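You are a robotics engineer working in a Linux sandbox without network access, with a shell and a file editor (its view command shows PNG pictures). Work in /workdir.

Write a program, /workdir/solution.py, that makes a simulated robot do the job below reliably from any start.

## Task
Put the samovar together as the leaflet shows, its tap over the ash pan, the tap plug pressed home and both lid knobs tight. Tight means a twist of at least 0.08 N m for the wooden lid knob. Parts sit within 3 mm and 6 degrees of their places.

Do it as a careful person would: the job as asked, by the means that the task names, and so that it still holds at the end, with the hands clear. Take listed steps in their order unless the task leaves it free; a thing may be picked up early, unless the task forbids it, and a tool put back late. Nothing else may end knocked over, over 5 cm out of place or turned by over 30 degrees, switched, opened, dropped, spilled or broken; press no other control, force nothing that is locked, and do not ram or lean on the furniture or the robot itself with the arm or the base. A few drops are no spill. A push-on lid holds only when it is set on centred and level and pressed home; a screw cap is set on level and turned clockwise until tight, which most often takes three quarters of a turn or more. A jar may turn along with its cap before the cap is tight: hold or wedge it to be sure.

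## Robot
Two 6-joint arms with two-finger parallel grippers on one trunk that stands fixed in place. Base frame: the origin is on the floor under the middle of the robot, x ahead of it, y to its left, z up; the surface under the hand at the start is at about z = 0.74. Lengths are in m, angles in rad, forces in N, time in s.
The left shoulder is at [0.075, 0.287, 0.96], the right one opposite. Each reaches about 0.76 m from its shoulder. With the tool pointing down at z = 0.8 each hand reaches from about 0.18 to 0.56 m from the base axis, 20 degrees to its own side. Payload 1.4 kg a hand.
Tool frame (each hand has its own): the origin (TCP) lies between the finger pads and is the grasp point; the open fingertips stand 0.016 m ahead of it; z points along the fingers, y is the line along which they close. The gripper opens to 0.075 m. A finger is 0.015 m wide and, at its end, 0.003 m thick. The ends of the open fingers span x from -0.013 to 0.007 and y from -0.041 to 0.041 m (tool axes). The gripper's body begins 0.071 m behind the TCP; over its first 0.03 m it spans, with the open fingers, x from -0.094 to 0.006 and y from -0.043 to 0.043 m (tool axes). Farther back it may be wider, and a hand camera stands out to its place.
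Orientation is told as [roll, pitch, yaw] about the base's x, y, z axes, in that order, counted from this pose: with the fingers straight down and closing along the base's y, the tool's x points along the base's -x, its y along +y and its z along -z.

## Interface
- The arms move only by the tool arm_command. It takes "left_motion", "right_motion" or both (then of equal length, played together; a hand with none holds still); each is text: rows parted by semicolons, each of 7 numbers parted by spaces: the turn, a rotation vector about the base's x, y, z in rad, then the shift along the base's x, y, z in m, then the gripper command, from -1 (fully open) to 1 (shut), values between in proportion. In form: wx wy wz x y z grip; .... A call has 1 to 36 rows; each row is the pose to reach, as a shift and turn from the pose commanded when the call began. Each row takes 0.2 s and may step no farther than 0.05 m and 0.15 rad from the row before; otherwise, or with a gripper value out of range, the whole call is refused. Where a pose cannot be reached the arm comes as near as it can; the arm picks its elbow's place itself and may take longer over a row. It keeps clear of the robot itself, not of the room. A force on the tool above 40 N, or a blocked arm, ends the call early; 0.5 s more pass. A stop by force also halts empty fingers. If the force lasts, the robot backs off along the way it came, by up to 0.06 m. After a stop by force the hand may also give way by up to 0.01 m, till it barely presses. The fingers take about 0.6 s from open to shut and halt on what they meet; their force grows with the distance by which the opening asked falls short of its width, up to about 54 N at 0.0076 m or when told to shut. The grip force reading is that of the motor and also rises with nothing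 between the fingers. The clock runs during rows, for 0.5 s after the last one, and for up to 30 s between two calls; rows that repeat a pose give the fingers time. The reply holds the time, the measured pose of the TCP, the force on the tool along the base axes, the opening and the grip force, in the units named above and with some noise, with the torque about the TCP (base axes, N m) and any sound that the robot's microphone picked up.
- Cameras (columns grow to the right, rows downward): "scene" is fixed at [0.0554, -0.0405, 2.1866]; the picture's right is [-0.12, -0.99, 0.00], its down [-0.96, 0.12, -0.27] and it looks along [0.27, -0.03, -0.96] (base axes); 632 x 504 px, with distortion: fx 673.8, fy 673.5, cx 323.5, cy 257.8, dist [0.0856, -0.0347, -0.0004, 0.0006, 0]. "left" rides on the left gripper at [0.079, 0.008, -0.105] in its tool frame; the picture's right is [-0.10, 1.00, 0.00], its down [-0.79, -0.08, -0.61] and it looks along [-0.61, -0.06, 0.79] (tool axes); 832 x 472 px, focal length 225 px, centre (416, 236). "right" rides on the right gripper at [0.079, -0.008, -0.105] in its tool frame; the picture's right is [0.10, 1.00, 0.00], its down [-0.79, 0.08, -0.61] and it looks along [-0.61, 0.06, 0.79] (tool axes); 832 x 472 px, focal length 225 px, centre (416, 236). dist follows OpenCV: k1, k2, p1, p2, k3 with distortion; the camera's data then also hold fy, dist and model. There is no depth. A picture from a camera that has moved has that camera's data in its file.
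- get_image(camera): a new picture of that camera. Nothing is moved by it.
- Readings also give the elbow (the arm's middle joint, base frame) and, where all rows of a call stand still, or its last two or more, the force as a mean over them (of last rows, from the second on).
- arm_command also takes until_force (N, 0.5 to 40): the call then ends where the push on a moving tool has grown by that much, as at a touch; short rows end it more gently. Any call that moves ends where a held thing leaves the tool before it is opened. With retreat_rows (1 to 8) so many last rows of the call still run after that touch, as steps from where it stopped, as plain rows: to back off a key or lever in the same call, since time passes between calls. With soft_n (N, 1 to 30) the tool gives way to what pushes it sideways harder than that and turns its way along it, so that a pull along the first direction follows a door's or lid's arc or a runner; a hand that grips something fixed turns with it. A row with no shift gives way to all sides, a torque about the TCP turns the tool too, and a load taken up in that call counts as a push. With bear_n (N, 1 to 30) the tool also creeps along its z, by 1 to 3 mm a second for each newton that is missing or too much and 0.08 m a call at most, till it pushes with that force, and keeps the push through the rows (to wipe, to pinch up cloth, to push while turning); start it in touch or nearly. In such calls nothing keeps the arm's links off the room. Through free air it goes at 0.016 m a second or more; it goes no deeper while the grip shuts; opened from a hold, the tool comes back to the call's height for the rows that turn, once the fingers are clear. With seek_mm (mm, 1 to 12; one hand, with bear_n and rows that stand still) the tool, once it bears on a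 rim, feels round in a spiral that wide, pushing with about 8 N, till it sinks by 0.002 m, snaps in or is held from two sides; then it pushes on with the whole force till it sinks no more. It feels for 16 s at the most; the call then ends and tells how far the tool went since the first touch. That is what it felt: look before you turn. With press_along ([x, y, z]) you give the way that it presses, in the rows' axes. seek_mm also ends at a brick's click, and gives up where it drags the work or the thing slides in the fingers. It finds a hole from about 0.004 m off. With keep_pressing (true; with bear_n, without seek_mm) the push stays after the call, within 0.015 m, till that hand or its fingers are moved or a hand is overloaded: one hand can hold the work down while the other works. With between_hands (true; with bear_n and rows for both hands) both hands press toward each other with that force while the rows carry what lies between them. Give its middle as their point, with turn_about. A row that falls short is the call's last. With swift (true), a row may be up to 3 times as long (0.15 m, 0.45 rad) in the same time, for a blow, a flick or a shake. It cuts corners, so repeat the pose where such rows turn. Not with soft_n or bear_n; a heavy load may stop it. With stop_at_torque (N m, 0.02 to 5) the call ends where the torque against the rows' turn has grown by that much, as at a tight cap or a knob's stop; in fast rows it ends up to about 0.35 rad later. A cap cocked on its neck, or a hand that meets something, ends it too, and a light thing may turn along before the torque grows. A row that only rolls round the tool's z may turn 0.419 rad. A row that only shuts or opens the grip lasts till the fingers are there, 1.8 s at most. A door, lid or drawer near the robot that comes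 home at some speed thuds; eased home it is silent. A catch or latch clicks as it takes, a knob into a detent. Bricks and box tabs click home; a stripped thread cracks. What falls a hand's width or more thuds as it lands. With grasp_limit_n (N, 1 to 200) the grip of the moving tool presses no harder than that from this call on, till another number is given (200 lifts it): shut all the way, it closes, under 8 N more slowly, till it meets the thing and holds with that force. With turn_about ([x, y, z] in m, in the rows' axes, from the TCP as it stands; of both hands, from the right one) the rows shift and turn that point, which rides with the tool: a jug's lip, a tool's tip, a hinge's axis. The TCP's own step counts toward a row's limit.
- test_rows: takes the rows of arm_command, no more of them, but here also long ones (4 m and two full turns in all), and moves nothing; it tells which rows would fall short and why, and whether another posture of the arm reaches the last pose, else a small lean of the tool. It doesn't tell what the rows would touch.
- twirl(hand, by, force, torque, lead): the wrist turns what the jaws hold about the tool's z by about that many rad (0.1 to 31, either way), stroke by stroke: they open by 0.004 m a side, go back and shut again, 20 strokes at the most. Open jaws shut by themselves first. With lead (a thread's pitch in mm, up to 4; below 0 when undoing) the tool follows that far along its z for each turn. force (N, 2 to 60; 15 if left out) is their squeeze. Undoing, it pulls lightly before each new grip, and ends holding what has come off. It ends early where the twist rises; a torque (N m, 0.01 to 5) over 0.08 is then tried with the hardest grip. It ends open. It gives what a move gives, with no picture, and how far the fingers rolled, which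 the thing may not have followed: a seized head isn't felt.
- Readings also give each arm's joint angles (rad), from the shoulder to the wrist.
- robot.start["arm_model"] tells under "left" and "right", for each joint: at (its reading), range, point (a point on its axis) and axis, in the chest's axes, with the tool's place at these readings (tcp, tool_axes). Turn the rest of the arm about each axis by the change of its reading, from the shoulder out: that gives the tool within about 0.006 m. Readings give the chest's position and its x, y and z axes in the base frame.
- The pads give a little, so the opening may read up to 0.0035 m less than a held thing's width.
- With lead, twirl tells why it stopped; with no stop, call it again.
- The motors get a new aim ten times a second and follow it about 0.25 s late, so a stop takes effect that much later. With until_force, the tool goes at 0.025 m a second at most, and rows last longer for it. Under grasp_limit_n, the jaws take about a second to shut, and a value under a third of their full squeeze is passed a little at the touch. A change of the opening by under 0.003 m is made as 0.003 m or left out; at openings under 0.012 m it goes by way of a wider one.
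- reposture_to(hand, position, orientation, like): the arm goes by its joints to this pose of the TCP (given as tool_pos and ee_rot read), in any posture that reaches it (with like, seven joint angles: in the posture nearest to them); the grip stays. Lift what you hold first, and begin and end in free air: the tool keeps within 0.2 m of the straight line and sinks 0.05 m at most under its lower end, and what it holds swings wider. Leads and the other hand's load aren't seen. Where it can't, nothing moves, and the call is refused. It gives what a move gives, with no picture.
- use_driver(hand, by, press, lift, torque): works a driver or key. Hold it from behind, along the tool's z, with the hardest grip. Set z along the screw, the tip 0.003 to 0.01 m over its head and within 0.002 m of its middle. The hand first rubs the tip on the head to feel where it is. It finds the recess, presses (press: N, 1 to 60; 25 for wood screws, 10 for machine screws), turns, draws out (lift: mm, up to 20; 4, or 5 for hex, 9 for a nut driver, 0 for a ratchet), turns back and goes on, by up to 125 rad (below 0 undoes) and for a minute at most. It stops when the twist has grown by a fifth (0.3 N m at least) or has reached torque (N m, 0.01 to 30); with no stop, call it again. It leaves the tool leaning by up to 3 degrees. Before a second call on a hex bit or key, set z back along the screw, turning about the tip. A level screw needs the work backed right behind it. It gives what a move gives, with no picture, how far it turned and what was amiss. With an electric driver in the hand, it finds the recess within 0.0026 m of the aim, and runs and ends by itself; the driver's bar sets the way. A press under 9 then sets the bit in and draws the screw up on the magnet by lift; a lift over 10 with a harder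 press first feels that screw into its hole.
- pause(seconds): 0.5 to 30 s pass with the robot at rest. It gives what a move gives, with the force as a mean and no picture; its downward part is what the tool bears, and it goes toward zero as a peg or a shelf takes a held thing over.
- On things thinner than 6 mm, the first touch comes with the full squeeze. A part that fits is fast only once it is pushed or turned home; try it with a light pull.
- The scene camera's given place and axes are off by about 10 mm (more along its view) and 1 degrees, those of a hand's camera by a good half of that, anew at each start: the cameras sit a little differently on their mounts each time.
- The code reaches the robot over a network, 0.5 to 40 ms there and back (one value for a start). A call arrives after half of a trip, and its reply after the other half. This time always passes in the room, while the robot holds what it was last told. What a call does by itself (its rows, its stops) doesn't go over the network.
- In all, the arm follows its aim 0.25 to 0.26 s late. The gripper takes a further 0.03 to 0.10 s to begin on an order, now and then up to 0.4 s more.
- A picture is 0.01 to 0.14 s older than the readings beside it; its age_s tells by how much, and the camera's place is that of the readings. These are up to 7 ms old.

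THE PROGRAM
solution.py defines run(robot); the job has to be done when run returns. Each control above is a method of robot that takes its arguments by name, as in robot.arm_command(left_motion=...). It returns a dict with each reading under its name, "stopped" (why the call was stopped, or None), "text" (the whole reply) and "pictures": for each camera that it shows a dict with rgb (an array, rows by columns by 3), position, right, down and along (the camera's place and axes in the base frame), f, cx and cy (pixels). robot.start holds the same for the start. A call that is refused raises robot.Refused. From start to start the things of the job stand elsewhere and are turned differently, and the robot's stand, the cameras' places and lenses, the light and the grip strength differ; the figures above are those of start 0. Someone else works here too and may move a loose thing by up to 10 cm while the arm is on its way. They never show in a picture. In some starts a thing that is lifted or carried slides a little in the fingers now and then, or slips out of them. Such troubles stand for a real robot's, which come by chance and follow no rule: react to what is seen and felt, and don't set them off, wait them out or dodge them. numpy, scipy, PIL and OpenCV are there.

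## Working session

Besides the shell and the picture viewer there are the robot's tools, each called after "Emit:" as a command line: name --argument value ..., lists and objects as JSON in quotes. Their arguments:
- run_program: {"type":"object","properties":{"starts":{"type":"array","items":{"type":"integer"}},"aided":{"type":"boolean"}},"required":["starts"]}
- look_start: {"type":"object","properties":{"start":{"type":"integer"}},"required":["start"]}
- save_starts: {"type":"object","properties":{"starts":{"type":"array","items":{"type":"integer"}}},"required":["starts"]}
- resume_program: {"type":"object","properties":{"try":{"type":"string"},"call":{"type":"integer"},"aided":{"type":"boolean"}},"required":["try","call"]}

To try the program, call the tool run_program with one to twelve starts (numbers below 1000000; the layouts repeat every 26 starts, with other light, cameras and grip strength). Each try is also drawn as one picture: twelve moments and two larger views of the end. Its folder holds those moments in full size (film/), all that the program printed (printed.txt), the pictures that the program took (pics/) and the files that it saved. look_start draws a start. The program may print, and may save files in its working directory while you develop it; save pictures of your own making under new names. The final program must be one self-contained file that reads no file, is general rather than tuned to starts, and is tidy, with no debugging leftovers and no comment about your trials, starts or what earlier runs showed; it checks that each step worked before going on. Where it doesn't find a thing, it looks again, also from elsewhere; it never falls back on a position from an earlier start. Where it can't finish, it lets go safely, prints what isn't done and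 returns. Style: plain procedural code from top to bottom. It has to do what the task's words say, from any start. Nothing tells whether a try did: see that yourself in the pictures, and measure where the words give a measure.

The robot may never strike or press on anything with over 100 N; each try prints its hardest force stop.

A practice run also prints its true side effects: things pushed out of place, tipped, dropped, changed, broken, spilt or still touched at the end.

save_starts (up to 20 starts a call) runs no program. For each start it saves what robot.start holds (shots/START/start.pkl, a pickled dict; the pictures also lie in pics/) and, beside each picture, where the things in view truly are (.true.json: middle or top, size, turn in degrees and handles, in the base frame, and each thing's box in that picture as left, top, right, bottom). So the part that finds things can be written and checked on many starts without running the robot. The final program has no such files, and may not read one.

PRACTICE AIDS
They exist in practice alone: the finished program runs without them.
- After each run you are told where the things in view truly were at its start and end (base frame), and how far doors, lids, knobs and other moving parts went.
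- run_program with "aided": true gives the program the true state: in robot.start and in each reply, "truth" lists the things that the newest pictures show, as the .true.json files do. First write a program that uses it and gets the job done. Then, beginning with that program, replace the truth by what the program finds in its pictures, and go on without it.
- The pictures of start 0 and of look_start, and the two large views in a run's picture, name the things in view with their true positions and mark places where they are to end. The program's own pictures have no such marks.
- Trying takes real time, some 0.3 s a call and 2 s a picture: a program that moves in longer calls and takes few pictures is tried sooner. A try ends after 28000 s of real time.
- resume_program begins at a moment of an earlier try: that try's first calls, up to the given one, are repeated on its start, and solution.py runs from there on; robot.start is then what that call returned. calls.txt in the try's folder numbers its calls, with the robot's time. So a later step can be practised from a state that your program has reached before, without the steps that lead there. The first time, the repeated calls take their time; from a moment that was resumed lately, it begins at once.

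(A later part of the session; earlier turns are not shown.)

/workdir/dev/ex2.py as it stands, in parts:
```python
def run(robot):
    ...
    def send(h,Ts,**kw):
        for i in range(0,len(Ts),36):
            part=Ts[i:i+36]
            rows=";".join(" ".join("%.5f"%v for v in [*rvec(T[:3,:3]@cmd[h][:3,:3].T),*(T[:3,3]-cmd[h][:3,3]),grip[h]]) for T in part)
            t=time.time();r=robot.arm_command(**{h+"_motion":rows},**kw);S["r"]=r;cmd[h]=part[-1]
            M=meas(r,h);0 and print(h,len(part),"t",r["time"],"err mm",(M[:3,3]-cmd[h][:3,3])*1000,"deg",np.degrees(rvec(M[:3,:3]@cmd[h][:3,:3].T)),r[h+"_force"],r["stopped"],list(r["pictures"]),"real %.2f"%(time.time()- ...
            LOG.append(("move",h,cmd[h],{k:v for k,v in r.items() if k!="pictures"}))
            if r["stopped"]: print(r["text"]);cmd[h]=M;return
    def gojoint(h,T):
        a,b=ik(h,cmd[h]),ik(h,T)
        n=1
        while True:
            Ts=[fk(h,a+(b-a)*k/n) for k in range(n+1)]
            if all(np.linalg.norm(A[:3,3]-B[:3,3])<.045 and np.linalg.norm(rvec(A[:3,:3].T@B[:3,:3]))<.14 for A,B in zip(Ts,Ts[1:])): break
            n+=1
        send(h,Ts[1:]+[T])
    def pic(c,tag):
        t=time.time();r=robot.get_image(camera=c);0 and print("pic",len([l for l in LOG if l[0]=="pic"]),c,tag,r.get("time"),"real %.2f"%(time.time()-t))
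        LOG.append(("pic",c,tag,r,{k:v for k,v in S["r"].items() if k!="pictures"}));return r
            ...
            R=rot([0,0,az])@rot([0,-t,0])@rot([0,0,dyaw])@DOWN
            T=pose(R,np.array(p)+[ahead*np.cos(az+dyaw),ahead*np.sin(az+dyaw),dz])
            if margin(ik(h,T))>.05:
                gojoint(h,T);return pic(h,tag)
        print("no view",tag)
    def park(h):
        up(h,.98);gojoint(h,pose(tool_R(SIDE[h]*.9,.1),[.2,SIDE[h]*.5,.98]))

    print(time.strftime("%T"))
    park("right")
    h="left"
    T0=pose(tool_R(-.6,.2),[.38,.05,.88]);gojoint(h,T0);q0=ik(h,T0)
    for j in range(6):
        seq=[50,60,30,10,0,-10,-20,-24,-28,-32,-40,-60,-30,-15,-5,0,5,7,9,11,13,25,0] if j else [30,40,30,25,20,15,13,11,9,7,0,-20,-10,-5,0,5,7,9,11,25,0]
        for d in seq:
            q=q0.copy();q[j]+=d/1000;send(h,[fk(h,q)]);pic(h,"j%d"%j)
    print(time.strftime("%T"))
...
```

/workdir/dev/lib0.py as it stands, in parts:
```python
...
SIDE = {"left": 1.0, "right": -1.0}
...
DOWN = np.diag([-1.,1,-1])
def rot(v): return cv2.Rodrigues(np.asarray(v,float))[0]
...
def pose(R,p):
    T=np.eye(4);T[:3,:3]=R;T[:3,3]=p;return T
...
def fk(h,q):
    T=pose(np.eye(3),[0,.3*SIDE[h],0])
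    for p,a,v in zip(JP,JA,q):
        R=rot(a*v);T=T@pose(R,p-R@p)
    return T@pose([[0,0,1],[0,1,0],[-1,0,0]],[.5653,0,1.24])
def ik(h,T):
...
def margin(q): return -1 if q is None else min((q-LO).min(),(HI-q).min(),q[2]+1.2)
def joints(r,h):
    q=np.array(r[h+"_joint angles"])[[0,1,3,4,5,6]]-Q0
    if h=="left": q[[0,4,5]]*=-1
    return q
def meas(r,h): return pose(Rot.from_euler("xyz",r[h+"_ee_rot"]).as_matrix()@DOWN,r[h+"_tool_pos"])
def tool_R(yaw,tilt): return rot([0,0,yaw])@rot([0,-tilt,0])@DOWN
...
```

View /tmp/a.png

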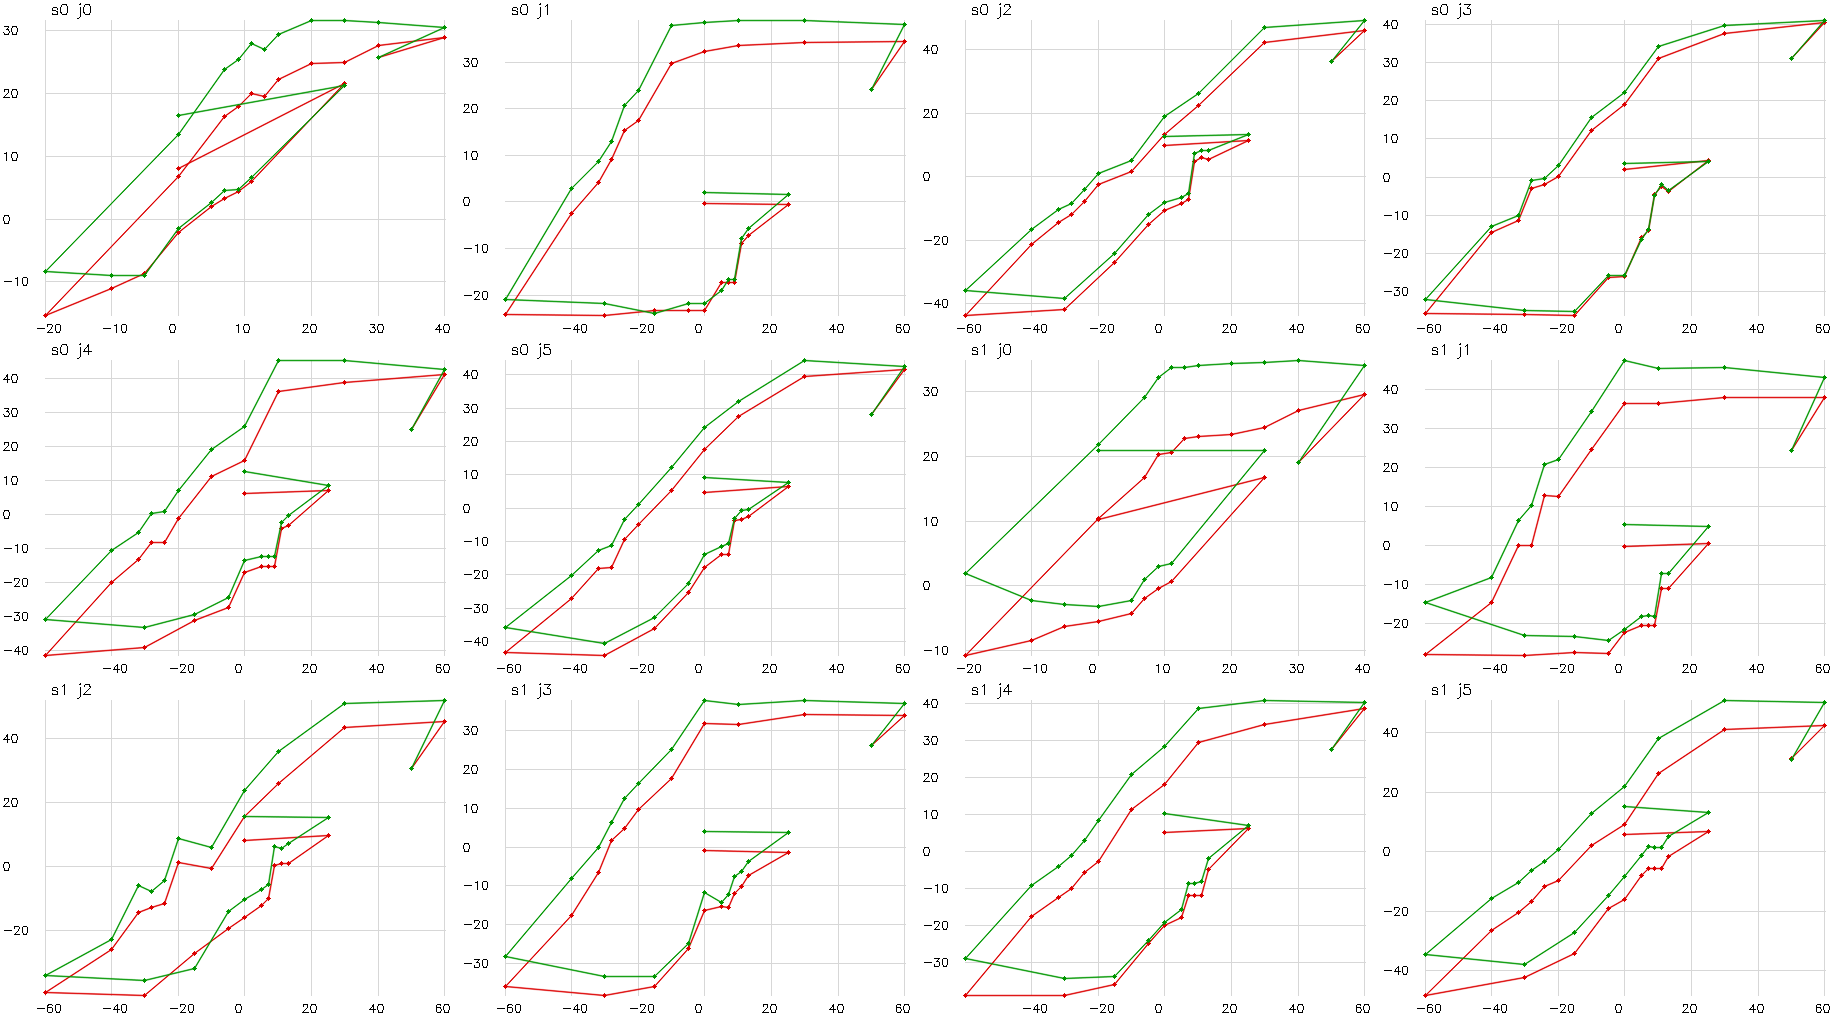

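```bash
cd /workdir/dev; cat > j3.py <<'E'
from lib0 import *
np.set_printoptions(precision=1,formatter={'float':lambda x:'%6.1f'%x})
L=pickle.load(open(f'../runs/004_start1/log.pkl','rb'));h='left'
for j in (1,2):
    rows=[(L[i-1][2],l[4],l[3]['pictures']['left']) for i,l in enumerate(L) if l[0]=='pic' and l[2]=='j%d'%j]
    c0=ik(h,rows[-1][0])
    for c,r,p in rows:
        M=meas(r,h);print(r['time'],'%4.0f'%((ik(h,c)-c0)[j]*1e3),(ik(h,M)-c0)*1e3,(M[:3,3]-fk(h,c0)[:3,3])*1e3,np.array(r[h+'_force']),(M[:3,:3].T@(p['position']-M[:3,3]))*1e3)
E
python3 j3.py
```

```text
22.5   50 [   9.9   24.5   13.4   18.3   13.7   -5.6] [  -7.6    7.7  -12.5] [  -3.9    3.2    0.4] [  79.2    7.4 -105.1]
23.3   60 [   8.6   38.1   14.0   14.2   12.1   -8.0] [  -8.2    7.7  -17.8] [  -5.5    6.2   -0.1] [  79.2    7.8 -105.5]
24.0   30 [   9.0   38.1   12.4   15.7   13.1   -7.7] [  -8.1    7.6  -17.4] [  -4.1    4.5   -1.9] [  79.3    7.7 -105.4]
24.8   10 [   8.9   36.6   13.1   15.5   14.2   -6.7] [  -8.2    7.5  -17.0] [   0.1    0.6   -2.0] [  79.2    7.5 -105.1]
25.5    0 [   8.7   36.6   10.1   16.5   14.0   -6.9] [  -7.7    7.0  -16.3] [  -0.3    1.4   -4.4] [  79.3    7.5 -105.0]
26.3  -10 [   8.3   24.7   12.1   13.4   14.1   -7.2] [  -6.8    6.1  -12.3] [   1.5   -2.3   -4.0] [  79.2    7.6 -105.2]
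27.0  -20 [   8.5   12.6   11.5   14.1   13.3   -6.9] [  -5.8    5.6   -7.6] [   2.8   -1.2   -2.5] [  79.3    7.6 -105.4]
27.8  -24 [   8.3   12.9   11.1   14.2   13.3   -7.1] [  -5.8    5.5   -7.6] [   0.4    1.5   -4.7] [  79.2    7.6 -105.4]
28.5  -28 [   9.0    0.1   13.0   13.0   14.6   -6.2] [  -5.1    5.1   -3.2] [   4.1   -1.3   -1.2] [  78.9    7.2 -105.3]
29.2  -32 [   8.8    0.1   12.1   13.9   14.5   -6.4] [  -5.1    5.0   -3.0] [   2.7   -0.3   -3.0] [  78.9    7.2 -105.2]
30.2  -40 [   8.0  -14.6   12.4   12.3   13.3   -7.0] [  -4.0    4.0    2.5] [   0.7   -0.6   -1.7] [  79.4    7.9 -105.8]
30.9  -60 [   8.6  -28.0    9.6   15.4   14.6   -6.2] [  -3.1    3.4    8.3] [   2.3   -1.0   -2.6] [  79.6    7.5 -105.0]
31.7  -30 [   8.6  -28.2    9.1   16.1   14.6   -6.2] [  -3.1    3.4    8.5] [   1.8   -0.4    0.3] [  79.6    7.5 -104.9]
32.4  -15 [   7.6  -27.6    9.3   15.4   12.4   -7.2] [  -3.1    3.3    8.2] [  -2.8    4.1   -0.2] [  79.5    7.6 -105.0]
33.2   -5 [   8.3  -27.9   10.3   14.7   14.5   -6.5] [  -3.2    3.3    8.1] [  -4.2    4.3    0.0] [  79.5    7.4 -105.0]
33.9    0 [   7.4  -22.4   12.2   13.3   12.7   -7.5] [  -3.8    3.6    5.5] [  -7.5    6.3   -0.7] [  79.1    7.7 -105.3]
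34.7    5 [   7.5  -20.7   11.2   14.6   12.9   -7.5] [  -3.9    3.7    5.1] [  -5.4    4.4    1.0] [  79.2    7.7 -105.2]
35.4    7 [   7.5  -20.7   11.2   14.6   12.9   -7.5] [  -3.9    3.7    5.1] [  -4.7    4.4    0.8] [  79.2    7.7 -105.2]
36.2    9 [   7.5  -20.6   11.5   14.2   12.9   -7.5] [  -3.9    3.7    5.0] [  -3.4    4.2    0.7] [  79.2    7.7 -105.2]
36.9   11 [   8.2  -11.1   10.3   15.0   14.0   -4.9] [  -4.2    4.2    1.7] [  -5.6    4.8   -1.3] [  79.1    7.3 -105.4]
37.7   13 [   8.2  -11.1   10.3   15.0   14.0   -4.9] [  -4.2    4.2    1.7] [  -4.3    4.4    0.2] [  79.2    7.2 -105.4]
38.4   25 [   7.5    0.6   10.4   14.2   12.4   -6.7] [  -4.9    4.6   -2.8] [  -5.4    4.5    1.0] [  79.2    7.4 -105.4]
39.2    0 [   7.6   -0.3   10.7   13.9   12.2   -7.6] [  -4.8    4.6   -2.5] [  -3.2    3.3   -1.2] [  79.2    7.6 -105.4]
39.9   50 [   7.9   -2.7   30.7   12.3   12.5   -6.5] [  -9.2    8.1   -6.4] [   2.4   -1.1    1.4] [  79.0    7.3 -105.3]
40.7   60 [   7.5   -1.8   45.3   12.7   12.7   -6.0] [ -13.1   10.9  -10.2] [   4.9   -1.6    1.4] [  79.1    7.5 -105.5]
41.4   30 [   7.4   -0.8   43.4   13.7   12.6   -6.1] [ -12.9   10.7  -10.1] [  -3.4    3.8   -2.2] [  79.2    7.6 -105.5]
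42.2   10 [   7.4   -1.4   26.1   13.5   13.3   -7.0] [  -8.6    7.2   -5.8] [  -4.1    4.1   -1.5] [  79.1    7.7 -105.5]
42.9    0 [   7.2   -0.0   15.6   14.6   12.9   -6.0] [  -6.3    5.5   -3.8] [  -3.8    4.0   -2.3] [  79.3    7.5 -105.4]
43.8  -10 [   7.8   -0.7   -0.6   15.4   13.6   -7.2] [  -2.4    2.6    0.4] [  -1.7    3.5   -2.0] [  79.3    7.5 -105.1]
44.5  -20 [   7.7   -2.1    1.2   13.0   13.4   -7.3] [  -2.3    2.5    0.5] [  -4.0    4.5   -1.6] [  79.1    7.6 -105.2]
45.3  -24 [   7.5   -0.2  -11.4   13.8   12.7   -7.4] [   0.5    0.4    2.9] [  -4.5    3.9   -1.3] [  79.3    7.6 -105.4]
46.0  -28 [   7.5    0.1  -12.8   14.8   12.7   -7.4] [   0.6    0.3    3.1] [  -2.2    4.0   -1.3] [  79.3    7.6 -105.3]
46.8  -32 [   7.6   -0.7  -14.3   15.2   12.6   -7.2] [   1.0    0.1    3.8] [  -5.4    5.1   -1.2] [  78.9    7.6 -105.0]
47.5  -40 [   8.6   -0.7  -25.8   14.5   14.0   -6.1] [   4.0   -1.9    6.7] [  -2.9    2.7   -1.8] [  79.5    7.4 -105.1]
48.3  -60 [   7.5   -0.6  -39.3   13.9   12.6   -8.0] [   7.1   -4.7   10.1] [  -2.8    2.8   -2.5] [  79.4    7.7 -105.1]
49.0  -30 [   7.3    0.3  -39.9   15.7   12.7   -8.2] [   6.8   -4.6    9.9] [   2.8   -1.7    1.6] [  79.5    7.8 -105.0]
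49.8  -15 [   7.5   -0.2  -27.0   15.4   11.7   -7.2] [   4.0   -2.1    6.8] [   3.9   -2.4    2.3] [  79.5    7.8 -105.2]
50.5   -5 [   7.7   -1.7  -19.1   11.9   12.0   -7.1] [   2.9   -1.2    5.4] [   4.7   -1.9    1.3] [  79.1    7.6 -105.5]
51.3    0 [   7.7   -1.5  -15.9   13.5   12.3   -7.1] [   1.8   -0.4    4.5] [   4.9   -1.9    3.3] [  79.5    7.6 -105.3]
52.0    5 [   8.1   -0.7  -11.9   14.8   12.8   -6.8] [   0.6    0.6    3.2] [   3.9   -2.7    3.1] [  79.1    7.4 -105.2]
52.8    7 [   7.2   -0.4  -10.0   14.7   10.8   -7.8] [   0.1    0.9    2.6] [   4.3   -2.4    2.2] [  79.5    7.7 -105.2]
53.6    9 [   7.4   -2.4    0.4   12.3   11.4   -6.6] [  -1.8    2.4    0.8] [   4.1   -2.3    1.2] [  79.2    7.7 -105.2]
54.5   11 [   7.4    0.2    0.9   15.2   11.8   -6.7] [  -2.7    3.0   -0.3] [   4.3   -1.0    2.4] [  79.4    7.6 -105.4]
55.2   13 [   7.4    0.2    0.9   15.2   11.8   -6.7] [  -2.7    3.0   -0.3] [   4.3   -2.7    2.1] [  79.4    7.6 -105.3]
55.9   25 [   7.5   -1.3    9.8   14.8   12.3   -6.7] [  -4.7    4.5   -1.9] [   4.0   -2.5    1.5] [  79.5    7.7 -105.0]
56.7    0 [   7.6   -0.6    8.2   15.6   12.3   -6.6] [  -4.5    4.4   -1.8] [  -0.5    1.9   -0.4] [  79.6    7.6 -105.1]
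```

```bash
cd /workdir/dev; python3 - <<'E'
s=open('ex2.py').read()
s=s[:s.index('    print(time.strftime')]
open('exbase.py','w').write(s)
s+='''
    print(time.strftime("%T"));n=int(os.getcwd().split("start")[-1]);rng=np.random.default_rng(n)
    if n in (3,4,6):
        for h in SIDE:
            park("right" if h=="left" else "left")
            T0=pose(tool_R(-.7*SIDE[h],.1 if h=="left" else .5),[.36,.05*SIDE[h],.93 if h=="left" else 1.03]);gojoint(h,T0);q0=ik(h,T0)
            for back,rows in ((25,1),(25,3),(50,2),(15,1)):
              for sg in (1,-1):
                for k in range(6):
                    q=q0+rng.uniform(-.008,.008,6);lag=np.array([7,25,14,20,18,19])/1000
                    a=q-sg*(lag+back/1000);b=q+sg*lag
                    send(h,[fk(h,q),fk(h,a),fk(h,a),fk(h,a)]+[fk(h,a+(b-a)*(i+1)/rows) for i in range(rows)]+[fk(h,b)])
                    LOG.append(("rep",h,(back,rows,sg),cmd[h],LOG[-1][3]))
    else:
        bo=[t for t in th if t["name"]=="brass boiler"][0]["centre"]
        for h in SIDE:
            park("right" if h=="left" else "left");k=0
            while k<32:
                p=np.array([rng.uniform(.25,.62),SIDE[h]*rng.uniform(-.08,.5),rng.uniform(.86,1.06)])
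                if h=="left" and p[2]<.97 and p[0]>bo[0]-.22: continue
                if h=="right" and p[0]>.56: continue
                az=np.arctan2(p[1]-.3*SIDE[h],p[0]-.06)
                T=pose(rot([0,0,az+rng.uniform(-.8,.8)])@rot([0,-rng.uniform(0,.7),0])@rot([0,0,rng.uniform(-1.5,1.5)])@DOWN,p)
                if margin(ik(h,T))<.08: continue
                a,b=ik(h,cmd[h]),ik(h,T)
                P=[fk(h,a+(b-a)*t)[:3,3] for t in np.linspace(0.1,1,10)]
                if any(x[2]<.85 or (x[2]<.965 and np.hypot(x[0]-bo[0],x[1]-bo[1])<.22) for x in P): continue
                gojoint(h,T);pic(h,"cal");k+=1
    print(time.strftime("%T"))
    pickle.dump(LOG,open("log.pkl","wb"))
'''
open('ex3.py','w').write(s)
E
cat lib0.py ex3.py > ../solution.py
```

```text
(no output)
```

Emit:
run_program --starts '[3,4,6,1,5,14]' --aided true

```text
start 3: the program crashed; ended at 6 s after 4 calls; force stops 0; side effects: none; picture: runs/005_start3/film.png
truly, at the start (base frame, m): samovar firebox middle [0.518, 0.07, 0.768], turned 13.0 degrees; ash pan middle [0.3, 0.165, 0.752], turned 140.0 degrees; fire grate middle [0.541, 0.557, 0.75], turned 77.0 degrees; brass boiler middle [0.503, 0.281, 0.826], turned -100.0 degrees; boiler lid middle [0.581, -0.164, 0.751], turned 179.0 degrees; teapot crown middle [0.372, -0.011, 0.759], turned 65.0 degrees; enamel teapot middle [0.497, -0.358, 0.778], turned 46.0 degrees; tea strainer middle [0.381, -0.211, 0.756], turned 111.0 degrees; enamel teapot lid middle [0.278, -0.018, 0.754], turned 96.0 degrees; tap plug middle [0.492, 0.432, 0.769], turned -80.0 degrees; wooden lid knob middle [0.398, 0.525, 0.751], turned 59.0 degrees; wooden lid knob middle [0.327, 0.288, 0.751], turned 150.0 degrees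; key block middle [0.492, 0.432, 0.748], turned -80.0 degrees
truly, at the end (base frame, m): samovar firebox middle [0.518, 0.07, 0.768], turned 13.0 degrees; ash pan middle [0.3, 0.165, 0.752], turned 140.0 degrees; fire grate middle [0.541, 0.557, 0.75], turned 77.0 degrees; brass boiler middle [0.503, 0.281, 0.826], turned -100.0 degrees; boiler lid middle [0.581, -0.164, 0.751], turned 179.0 degrees; teapot crown middle [0.372, -0.011, 0.759], turned 65.0 degrees; enamel teapot middle [0.497, -0.358, 0.778], turned 46.0 degrees; tea strainer middle [0.381, -0.211, 0.756], turned 111.0 degrees; enamel teapot lid middle [0.278, -0.018, 0.754], turned 96.0 degrees; tap plug middle [0.492, 0.432, 0.769], turned -80.0 degrees; wooden lid knob middle [0.398, 0.525, 0.751], turned 59.0 degrees; wooden lid knob middle [0.327, 0.288, 0.751], turned 150.0 degrees; key block middle [0.492, 0.432, 0.748], turned -80.0 degrees
/workdir/runs/005_start3 2
08:29:49
Traceback (most recent call last):
  File "solution.py", line 95, in run
    send(h,[fk(h,q),fk(h,a),fk(h,a),fk(h,a)]+[fk(h,a+(b-a)*(i+1)/rows) for i in range(rows)]+[fk(h,b)])
    ~~~~^^^^^^^^^^^^^^^^^^^^^^^^^^^^^^^^^^^^^^^^^^^^^^^^^^^^^^^^^^^^^^^^^^^^^^^^^^^^^^^^^^^^^^^^^^^^^^^
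  File "solution.py", line 54, in send
    t=time.time();r=robot.arm_command(**{h+"_motion":rows},**kw);S["r"]=r;cmd[h]=part[-1]
                    ~~~~~~~~~~~~~~~~~^^^^^^^^^^^^^^^^^^^^^^^^^^^
Refused: row 5 steps farther than a row can; nothing moved

start 4: the program crashed; ended at 5 s after 4 calls; force stops 0; side effects: none; picture: runs/005_start4/film.png
truly, at the start (base frame, m): samovar firebox middle [0.523, -0.111, 0.768], turned -103.0 degrees; ash pan middle [0.295, 0.153, 0.752], turned -145.0 degrees; fire grate middle [0.406, 0.384, 0.75], turned 119.0 degrees; brass boiler middle [0.564, 0.145, 0.826], turned -80.0 degrees; boiler lid middle [0.515, -0.306, 0.751], turned -8.0 degrees; teapot crown middle [0.374, 0.009, 0.759], turned -12.0 degrees; enamel teapot middle [0.522, -0.473, 0.778], turned 163.0 degrees; tea strainer middle [0.323, -0.195, 0.756], turned -143.0 degrees; enamel teapot lid middle [0.331, -0.449, 0.754], turned 76.0 degrees; tap plug middle [0.342, 0.277, 0.769], turned -108.0 degrees; wooden lid knob middle [0.261, -0.087, 0.751], turned 115.0 degrees; wooden lid knob middle [0.283, 0.008, 0.751], turned -71.0 degrees; key block middle [0.342, 0.277, 0.748], turned -108.0 degrees
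truly, at the end (base frame, m): samovar firebox middle [0.523, -0.111, 0.768], turned -103.0 degrees; ash pan middle [0.295, 0.153, 0.752], turned -145.0 degrees; fire grate middle [0.406, 0.384, 0.75], turned 119.0 degrees; brass boiler middle [0.564, 0.145, 0.826], turned -80.0 degrees; boiler lid middle [0.515, -0.306, 0.751], turned -8.0 degrees; teapot crown middle [0.374, 0.009, 0.759], turned -12.0 degrees; enamel teapot middle [0.522, -0.473, 0.778], turned 163.0 degrees; tea strainer middle [0.323, -0.195, 0.756], turned -143.0 degrees; enamel teapot lid middle [0.331, -0.449, 0.754], turned 76.0 degrees; tap plug middle [0.342, 0.277, 0.769], turned -108.0 degrees; wooden lid knob middle [0.261, -0.087, 0.751], turned 115.0 degrees; wooden lid knob middle [0.283, 0.008, 0.751], turned -71.0 degrees; key block middle [0.342, 0.277, 0.748], turned -108.0 degrees
/workdir/runs/005_start4 2
08:30:02
Traceback (most recent call last):
  File "solution.py", line 95, in run
    send(h,[fk(h,q),fk(h,a),fk(h,a),fk(h,a)]+[fk(h,a+(b-a)*(i+1)/rows) for i in range(rows)]+[fk(h,b)])
    ~~~~^^^^^^^^^^^^^^^^^^^^^^^^^^^^^^^^^^^^^^^^^^^^^^^^^^^^^^^^^^^^^^^^^^^^^^^^^^^^^^^^^^^^^^^^^^^^^^^
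  File "solution.py", line 54, in send
    t=time.time();r=robot.arm_command(**{h+"_motion":rows},**kw);S["r"]=r;cmd[h]=part[-1]
                    ~~~~~~~~~~~~~~~~~^^^^^^^^^^^^^^^^^^^^^^^^^^^
Refused: row 5 steps farther than a row can; nothing moved

start 6: the program crashed; ended at 6 s after 4 calls; force stops 0; side effects: none; picture: runs/005_start6/film.png
truly, at the start (base frame, m): samovar firebox middle [0.558, 0.023, 0.768], turned 146.0 degrees; ash pan middle [0.287, 0.085, 0.752], turned 66.0 degrees; fire grate middle [0.614, 0.444, 0.75], turned -129.0 degrees; brass boiler middle [0.579, 0.27, 0.826], turned -78.0 degrees; boiler lid middle [0.54, -0.167, 0.751], turned 180.0 degrees; teapot crown middle [0.36, 0.24, 0.759], turned 175.0 degrees; enamel teapot middle [0.45, -0.414, 0.778], turned 135.0 degrees; tea strainer middle [0.324, -0.245, 0.756], turned 8.0 degrees; enamel teapot lid middle [0.361, -0.135, 0.754], turned 140.0 degrees; tap plug middle [0.328, 0.324, 0.769], turned -63.0 degrees; wooden lid knob middle [0.424, 0.12, 0.751], turned -65.0 degrees; wooden lid knob middle [0.49, 0.542, 0.751], turned -125.0 degrees; key block middle [0.328, 0.324, 0.748], turned -63.0 degrees
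truly, at the end (base frame, m): samovar firebox middle [0.558, 0.023, 0.768], turned 146.0 degrees; ash pan middle [0.287, 0.085, 0.752], turned 66.0 degrees; fire grate middle [0.614, 0.444, 0.75], turned -129.0 degrees; brass boiler middle [0.579, 0.27, 0.826], turned -78.0 degrees; boiler lid middle [0.54, -0.167, 0.751], turned 180.0 degrees; teapot crown middle [0.36, 0.24, 0.759], turned 175.0 degrees; enamel teapot middle [0.45, -0.414, 0.778], turned 135.0 degrees; tea strainer middle [0.324, -0.245, 0.756], turned 8.0 degrees; enamel teapot lid middle [0.361, -0.135, 0.754], turned 140.0 degrees; tap plug middle [0.328, 0.324, 0.769], turned -63.0 degrees; wooden lid knob middle [0.424, 0.12, 0.751], turned -65.0 degrees; wooden lid knob middle [0.49, 0.542, 0.751], turned -125.0 degrees; key block middle [0.328, 0.324, 0.748], turned -63.0 degrees
/workdir/runs/005_start6 2
08:29:49
Traceback (most recent call last):
  File "solution.py", line 95, in run
    send(h,[fk(h,q),fk(h,a),fk(h,a),fk(h,a)]+[fk(h,a+(b-a)*(i+1)/rows) for i in range(rows)]+[fk(h,b)])
    ~~~~^^^^^^^^^^^^^^^^^^^^^^^^^^^^^^^^^^^^^^^^^^^^^^^^^^^^^^^^^^^^^^^^^^^^^^^^^^^^^^^^^^^^^^^^^^^^^^^
  File "solution.py", line 54, in send
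    t=time.time();r=robot.arm_command(**{h+"_motion":rows},**kw);S["r"]=r;cmd[h]=part[-1]
                    ~~~~~~~~~~~~~~~~~^^^^^^^^^^^^^^^^^^^^^^^^^^^
Refused: row 5 steps farther than a row can; nothing moved

start 1: the program ran to its end; ended at 184 s after 132 calls; force stops 0; side effects: none; picture: runs/005_start1/film.png
truly, at the start (base frame, m): samovar firebox middle [0.598, 0.042, 0.768], turned -175.0 degrees; ash pan middle [0.353, 0.145, 0.752], turned -134.0 degrees; fire grate middle [0.526, 0.382, 0.75], turned -101.0 degrees; brass boiler middle [0.7, 0.339, 0.826], turned 97.0 degrees; boiler lid middle [0.547, -0.202, 0.751], turned 87.0 degrees; teapot crown middle [0.396, 0.0, 0.759], turned 160.0 degrees; enamel teapot middle [0.509, -0.436, 0.778], turned 2.0 degrees; tea strainer middle [0.337, -0.113, 0.756], turned 120.0 degrees; enamel teapot lid middle [0.364, -0.377, 0.754], turned 68.0 degrees; tap plug middle [0.54, 0.283, 0.769], turned -67.0 degrees; wooden lid knob middle [0.283, 0.035, 0.751], turned 171.0 degrees; wooden lid knob middle [0.304, 0.361, 0.751], turned -118.0 degrees; key block middle [0.54, 0.283, 0.748], turned -67.0 degrees
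truly, at the end (base frame, m): samovar firebox middle [0.598, 0.042, 0.768], turned -175.0 degrees; ash pan middle [0.353, 0.145, 0.752], turned -134.0 degrees; fire grate middle [0.526, 0.382, 0.75], turned -101.0 degrees; brass boiler middle [0.7, 0.339, 0.826], turned 97.0 degrees; boiler lid middle [0.547, -0.202, 0.751], turned 87.0 degrees; teapot crown middle [0.396, 0.0, 0.759], turned 160.0 degrees; enamel teapot middle [0.509, -0.436, 0.778], turned 2.0 degrees; tea strainer middle [0.337, -0.113, 0.756], turned 120.0 degrees; enamel teapot lid middle [0.364, -0.377, 0.754], turned 68.0 degrees; tap plug middle [0.54, 0.283, 0.769], turned -67.0 degrees; wooden lid knob middle [0.283, 0.035, 0.751], turned 171.0 degrees; wooden lid knob middle [0.304, 0.361, 0.751], turned -118.0 degrees; samovar leaflet middle [0.794, -0.152, 0.873], turned -87.0 degrees
/workdir/runs/005_start1 2
08:30:03
08:32:38

start 5: the program ran to its end; ended at 217 s after 132 calls; force stops 0; side effects: none; picture: runs/005_start5/film.png
truly, at the start (base frame, m): samovar firebox middle [0.513, 0.044, 0.768], turned 4.0 degrees; ash pan middle [0.387, 0.243, 0.752], turned 141.0 degrees; fire grate middle [0.579, 0.508, 0.75], turned 32.0 degrees; brass boiler middle [0.625, 0.283, 0.826], turned -20.0 degrees; boiler lid middle [0.487, -0.173, 0.751], turned -27.0 degrees; teapot crown middle [0.318, -0.079, 0.759], turned 167.0 degrees; enamel teapot middle [0.541, -0.392, 0.778], turned 162.0 degrees; tea strainer middle [0.345, -0.286, 0.756], turned 180.0 degrees; enamel teapot lid middle [0.303, -0.204, 0.754], turned 145.0 degrees; tap plug middle [0.407, 0.417, 0.769], turned -101.0 degrees; wooden lid knob middle [0.333, 0.394, 0.751], turned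 -47.0 degrees; wooden lid knob middle [0.283, 0.317, 0.751], turned -56.0 degrees; key block middle [0.407, 0.417, 0.748], turned -101.0 degrees
truly, at the end (base frame, m): samovar firebox middle [0.513, 0.044, 0.768], turned 4.0 degrees; ash pan middle [0.387, 0.243, 0.752], turned 141.0 degrees; fire grate middle [0.579, 0.508, 0.75], turned 32.0 degrees; brass boiler middle [0.625, 0.283, 0.826], turned -20.0 degrees; boiler lid middle [0.487, -0.173, 0.751], turned -27.0 degrees; teapot crown middle [0.318, -0.079, 0.759], turned 167.0 degrees; enamel teapot middle [0.541, -0.392, 0.778], turned 162.0 degrees; tea strainer middle [0.345, -0.286, 0.756], turned 180.0 degrees; enamel teapot lid middle [0.303, -0.204, 0.754], turned 145.0 degrees; tap plug middle [0.407, 0.417, 0.769], turned -101.0 degrees; wooden lid knob middle [0.333, 0.394, 0.751], turned -47.0 degrees; wooden lid knob middle [0.283, 0.317, 0.751], turned -56.0 degrees; key block middle [0.407, 0.417, 0.748], turned -101.0 degrees; samovar leaflet middle [0.786, -0.262, 0.873], turned -90.0 degrees
/workdir/runs/005_start5 2
08:29:50
08:32:47

start 14: the program ran to its end; ended at 210 s after 132 calls; force stops 0; side effects: none; picture: runs/005_start14/film.png
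truly, at the start (base frame, m): samovar firebox middle [0.522, -0.014, 0.768], turned 14.0 degrees; ash pan middle [0.396, 0.169, 0.752], turned -85.0 degrees; fire grate middle [0.453, 0.433, 0.75], turned -99.0 degrees; brass boiler middle [0.618, 0.226, 0.826], turned -61.0 degrees; boiler lid middle [0.531, -0.179, 0.751], turned -86.0 degrees; teapot crown middle [0.39, 0.027, 0.759], turned -51.0 degrees; enamel teapot middle [0.554, -0.371, 0.778], turned -112.0 degrees; tea strainer middle [0.37, -0.376, 0.756], turned 167.0 degrees; enamel teapot lid middle [0.378, -0.155, 0.754], turned -26.0 degrees; tap plug middle [0.437, 0.319, 0.769], turned -96.0 degrees; wooden lid knob middle [0.311, 0.317, 0.751], turned -164.0 degrees; wooden lid knob middle [0.363, 0.261, 0.751], turned 89.0 degrees; key block middle [0.437, 0.319, 0.748], turned -96.0 degrees
truly, at the end (base frame, m): samovar firebox middle [0.522, -0.014, 0.768], turned 14.0 degrees; ash pan middle [0.396, 0.169, 0.752], turned -85.0 degrees; fire grate middle [0.453, 0.433, 0.75], turned -99.0 degrees; brass boiler middle [0.618, 0.226, 0.826], turned -61.0 degrees; boiler lid middle [0.531, -0.179, 0.751], turned -86.0 degrees; teapot crown middle [0.39, 0.027, 0.759], turned -51.0 degrees; enamel teapot middle [0.549, -0.429, 0.778], turned -110.0 degrees; tea strainer middle [0.37, -0.376, 0.756], turned 167.0 degrees; enamel teapot lid middle [0.378, -0.155, 0.754], turned -26.0 degrees; tap plug middle [0.437, 0.319, 0.769], turned -96.0 degrees; wooden lid knob middle [0.311, 0.317, 0.751], turned -164.0 degrees; key block middle [0.437, 0.319, 0.748], turned -96.0 degrees; samovar leaflet middle [0.812, -0.268, 0.873], turned -86.0 degrees
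/workdir/runs/005_start14 2
08:29:50
08:32:44
```

```bash
cd /workdir/dev; sed -i 's/((25,1),(25,3),(50,2),(15,1))/((25,2),(25,5),(50,3),(12,2))/; s/\[fk(h,q),fk(h,a),fk(h,a),fk(h,a)\]/[fk(h,q),fk(h,(a+q)\/2),fk(h,a),fk(h,a),fk(h,a)]/' ex3.py; cat lib0.py ex3.py > ../solution.py
```

```text
(no output)
```

Emit:
run_program --starts '[4,6]'

```text
start 4: the program crashed; ended at 0 s after 0 calls; force stops 0; side effects: none; picture: runs/006_start4/film.png
truly, at the start (base frame, m): samovar firebox middle [0.523, -0.111, 0.768], turned -103.0 degrees; ash pan middle [0.295, 0.153, 0.752], turned -145.0 degrees; fire grate middle [0.406, 0.384, 0.75], turned 119.0 degrees; brass boiler middle [0.564, 0.145, 0.826], turned -80.0 degrees; boiler lid middle [0.515, -0.306, 0.751], turned -8.0 degrees; teapot crown middle [0.374, 0.009, 0.759], turned -12.0 degrees; enamel teapot middle [0.522, -0.473, 0.778], turned 163.0 degrees; tea strainer middle [0.323, -0.195, 0.756], turned -143.0 degrees; enamel teapot lid middle [0.331, -0.449, 0.754], turned 76.0 degrees; tap plug middle [0.342, 0.277, 0.769], turned -108.0 degrees; wooden lid knob middle [0.261, -0.087, 0.751], turned 115.0 degrees; wooden lid knob middle [0.283, 0.008, 0.751], turned -71.0 degrees; key block middle [0.342, 0.277, 0.748], turned -108.0 degrees
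truly, at the end (base frame, m): samovar firebox middle [0.523, -0.111, 0.768], turned -103.0 degrees; ash pan middle [0.295, 0.153, 0.752], turned -145.0 degrees; fire grate middle [0.406, 0.384, 0.75], turned 119.0 degrees; brass boiler middle [0.564, 0.145, 0.826], turned -80.0 degrees; boiler lid middle [0.515, -0.306, 0.751], turned -8.0 degrees; teapot crown middle [0.374, 0.009, 0.759], turned -12.0 degrees; enamel teapot middle [0.522, -0.473, 0.778], turned 163.0 degrees; tea strainer middle [0.323, -0.195, 0.756], turned -143.0 degrees; enamel teapot lid middle [0.331, -0.449, 0.754], turned 76.0 degrees; tap plug middle [0.342, 0.277, 0.769], turned -108.0 degrees; wooden lid knob middle [0.261, -0.087, 0.751], turned 115.0 degrees; wooden lid knob middle [0.283, 0.008, 0.751], turned -71.0 degrees; key block middle [0.342, 0.277, 0.748], turned -108.0 degrees
/workdir/runs/006_start4 2
Traceback (most recent call last):
  File "solution.py", line 69, in run
    th=robot.start["truth"]
       ~~~~~~~~~~~^^^^^^^^^
KeyError: 'truth'

start 6: the program crashed; ended at 0 s after 0 calls; force stops 0; side effects: none; picture: runs/006_start6/film.png
truly, at the start (base frame, m): samovar firebox middle [0.558, 0.023, 0.768], turned 146.0 degrees; ash pan middle [0.287, 0.085, 0.752], turned 66.0 degrees; fire grate middle [0.614, 0.444, 0.75], turned -129.0 degrees; brass boiler middle [0.579, 0.27, 0.826], turned -78.0 degrees; boiler lid middle [0.54, -0.167, 0.751], turned 180.0 degrees; teapot crown middle [0.36, 0.24, 0.759], turned 175.0 degrees; enamel teapot middle [0.45, -0.414, 0.778], turned 135.0 degrees; tea strainer middle [0.324, -0.245, 0.756], turned 8.0 degrees; enamel teapot lid middle [0.361, -0.135, 0.754], turned 140.0 degrees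; tap plug middle [0.328, 0.324, 0.769], turned -63.0 degrees; wooden lid knob middle [0.424, 0.12, 0.751], turned -65.0 degrees; wooden lid knob middle [0.49, 0.542, 0.751], turned -125.0 degrees; key block middle [0.328, 0.324, 0.748], turned -63.0 degrees
truly, at the end (base frame, m): samovar firebox middle [0.558, 0.023, 0.768], turned 146.0 degrees; ash pan middle [0.287, 0.085, 0.752], turned 66.0 degrees; fire grate middle [0.614, 0.444, 0.75], turned -129.0 degrees; brass boiler middle [0.579, 0.27, 0.826], turned -78.0 degrees; boiler lid middle [0.54, -0.167, 0.751], turned 180.0 degrees; teapot crown middle [0.36, 0.24, 0.759], turned 175.0 degrees; enamel teapot middle [0.45, -0.414, 0.778], turned 135.0 degrees; tea strainer middle [0.324, -0.245, 0.756], turned 8.0 degrees; enamel teapot lid middle [0.361, -0.135, 0.754], turned 140.0 degrees; tap plug middle [0.328, 0.324, 0.769], turned -63.0 degrees; wooden lid knob middle [0.424, 0.12, 0.751], turned -65.0 degrees; wooden lid knob middle [0.49, 0.542, 0.751], turned -125.0 degrees; key block middle [0.328, 0.324, 0.748], turned -63.0 degrees
/workdir/runs/006_start6 2
Traceback (most recent call last):
  File "solution.py", line 69, in run
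    th=robot.start["truth"]
       ~~~~~~~~~~~^^^^^^^^^
KeyError: 'truth'
```

```bash
cd /workdir/dev; cat > j4.py <<'E'
from lib0 import *
import glob,collections
np.set_printoptions(precision=1,formatter={'float':lambda x:'%5.1f'%x})
for f in glob.glob('../runs/006*/log.pkl'):
    D=collections.defaultdict(list)
    for l in pickle.load(open(f,'rb')):
        if l[0]=='rep':
            _,h,k,c,r=l;D[h,k].append(np.r_[ik(h,c)-joints(r,h),c[:3,3]-meas(r,h)[:3,3]]*1e3)
    for k,v in D.items(): print(k,np.mean(v,0)[:6],np.std(v,0))
E
python3 j4.py
```

```text
(no output)
```

Emit:
run_program --starts '[4]' --aided true

```text
start 4: the program ran to its end; ended at 237 s after 102 calls; force stops 0; side effects: none; picture: runs/007_start4/film.png
truly, at the start (base frame, m): samovar firebox middle [0.523, -0.111, 0.768], turned -103.0 degrees; ash pan middle [0.295, 0.153, 0.752], turned -145.0 degrees; fire grate middle [0.406, 0.384, 0.75], turned 119.0 degrees; brass boiler middle [0.564, 0.145, 0.826], turned -80.0 degrees; boiler lid middle [0.515, -0.306, 0.751], turned -8.0 degrees; teapot crown middle [0.374, 0.009, 0.759], turned -12.0 degrees; enamel teapot middle [0.522, -0.473, 0.778], turned 163.0 degrees; tea strainer middle [0.323, -0.195, 0.756], turned -143.0 degrees; enamel teapot lid middle [0.331, -0.449, 0.754], turned 76.0 degrees; tap plug middle [0.342, 0.277, 0.769], turned -108.0 degrees; wooden lid knob middle [0.261, -0.087, 0.751], turned 115.0 degrees; wooden lid knob middle [0.283, 0.008, 0.751], turned -71.0 degrees; key block middle [0.342, 0.277, 0.748], turned -108.0 degrees
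truly, at the end (base frame, m): samovar firebox middle [0.523, -0.111, 0.768], turned -103.0 degrees; ash pan middle [0.295, 0.153, 0.752], turned -145.0 degrees; fire grate middle [0.406, 0.384, 0.75], turned 119.0 degrees; brass boiler middle [0.564, 0.145, 0.826], turned -80.0 degrees; boiler lid middle [0.515, -0.306, 0.751], turned -8.0 degrees; teapot crown middle [0.374, 0.009, 0.759], turned -12.0 degrees; enamel teapot middle [0.522, -0.473, 0.778], turned 163.0 degrees; tea strainer middle [0.323, -0.195, 0.756], turned -143.0 degrees; enamel teapot lid middle [0.331, -0.449, 0.754], turned 76.0 degrees; tap plug middle [0.342, 0.277, 0.769], turned -108.0 degrees; wooden lid knob middle [0.261, -0.087, 0.751], turned 115.0 degrees; wooden lid knob middle [0.283, 0.008, 0.751], turned -71.0 degrees; key block middle [0.342, 0.277, 0.748], turned -108.0 degrees
/workdir/runs/007_start4 2
08:33:41
08:36:14
```

```bash
cd /workdir/dev; sed -i 's/006/007/' j4.py; python3 j4.py
```

```text
('left', (25, 2, 1)) [  6.9  21.9  19.4  17.5  20.7  20.7] [  2.2   6.4  14.0   8.9   2.2   1.8   1.3   0.9   1.6]
('left', (25, 2, -1)) [ -3.4 -37.2 -11.4 -26.7 -18.2 -15.7] [  3.2   3.9   4.1   3.8   1.8   2.8   0.9   1.2   1.3]
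('left', (25, 5, 1)) [  5.9  26.8  11.4  22.8  19.6  17.7] [  1.9   2.1   4.5   4.3   1.4   2.0   0.5   0.8   0.9]
('left', (25, 5, -1)) [ -7.4 -34.0 -18.9 -23.3 -18.2 -18.0] [  3.1   3.6   8.6   4.2   1.7   4.1   0.6   1.8   0.9]
('left', (50, 3, 1)) [  6.2  20.7  12.0  21.9  21.1  20.3] [  1.9   6.7  10.3   4.9   1.1   3.0   1.4   1.4   1.3]
('left', (50, 3, -1)) [ -3.2 -28.3 -16.8 -22.4 -18.4 -15.6] [  2.0   4.7   6.1   4.3   0.9   1.9   0.7   0.8   1.1]
('left', (12, 2, 1)) [  8.3  23.2  14.0  20.7  20.1  17.8] [  1.7   2.6   4.6   3.9   1.4   2.0   1.0   1.2   0.6]
('left', (12, 2, -1)) [ -4.5 -32.3 -21.8 -22.8 -16.8 -15.7] [  1.3   7.0   7.4   3.0   2.2   1.8   1.2   0.8   1.1]
('right', (25, 2, 1)) [  6.0  15.5  11.7  23.9  14.7  16.4] [  3.2   7.2   8.2   2.3   2.5   3.4   1.5   1.2   1.3]
('right', (25, 2, -1)) [ -6.6 -22.8 -15.3 -29.0 -17.1 -17.0] [  4.7   7.0   9.6   3.6   3.3   3.1   1.8   1.5   0.7]
('right', (25, 5, 1)) [  7.1  19.6  14.5  23.8  15.1  18.2] [  2.1   4.9   7.7   3.7   2.1   2.6   0.6   1.1   1.1]
('right', (25, 5, -1)) [ -8.6 -24.3 -22.7 -25.1 -18.7 -18.5] [  3.0   3.2   3.6   3.0   1.6   3.3   0.5   1.3   0.4]
('right', (50, 3, 1)) [  6.6  18.4   5.8  26.4  16.9  18.5] [  4.2   2.8   7.0   6.0   2.2   3.2   1.2   1.2   1.1]
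('right', (50, 3, -1)) [ -6.2 -17.6 -23.0 -20.8 -18.3 -16.5] [  3.9   3.8   8.6   4.8   3.1   3.6   1.4   1.2   1.6]
('right', (12, 2, 1)) [  7.5  17.9  16.0  19.5  16.2  15.3] [  1.9   4.4   7.6   7.0   2.0   2.1   0.6   1.3   1.1]
('right', (12, 2, -1)) [ -3.7 -26.0 -17.0 -25.9 -14.0 -13.8] [  1.4   3.6   5.5   4.0   1.6   1.8   0.5   0.6   1.3]
```

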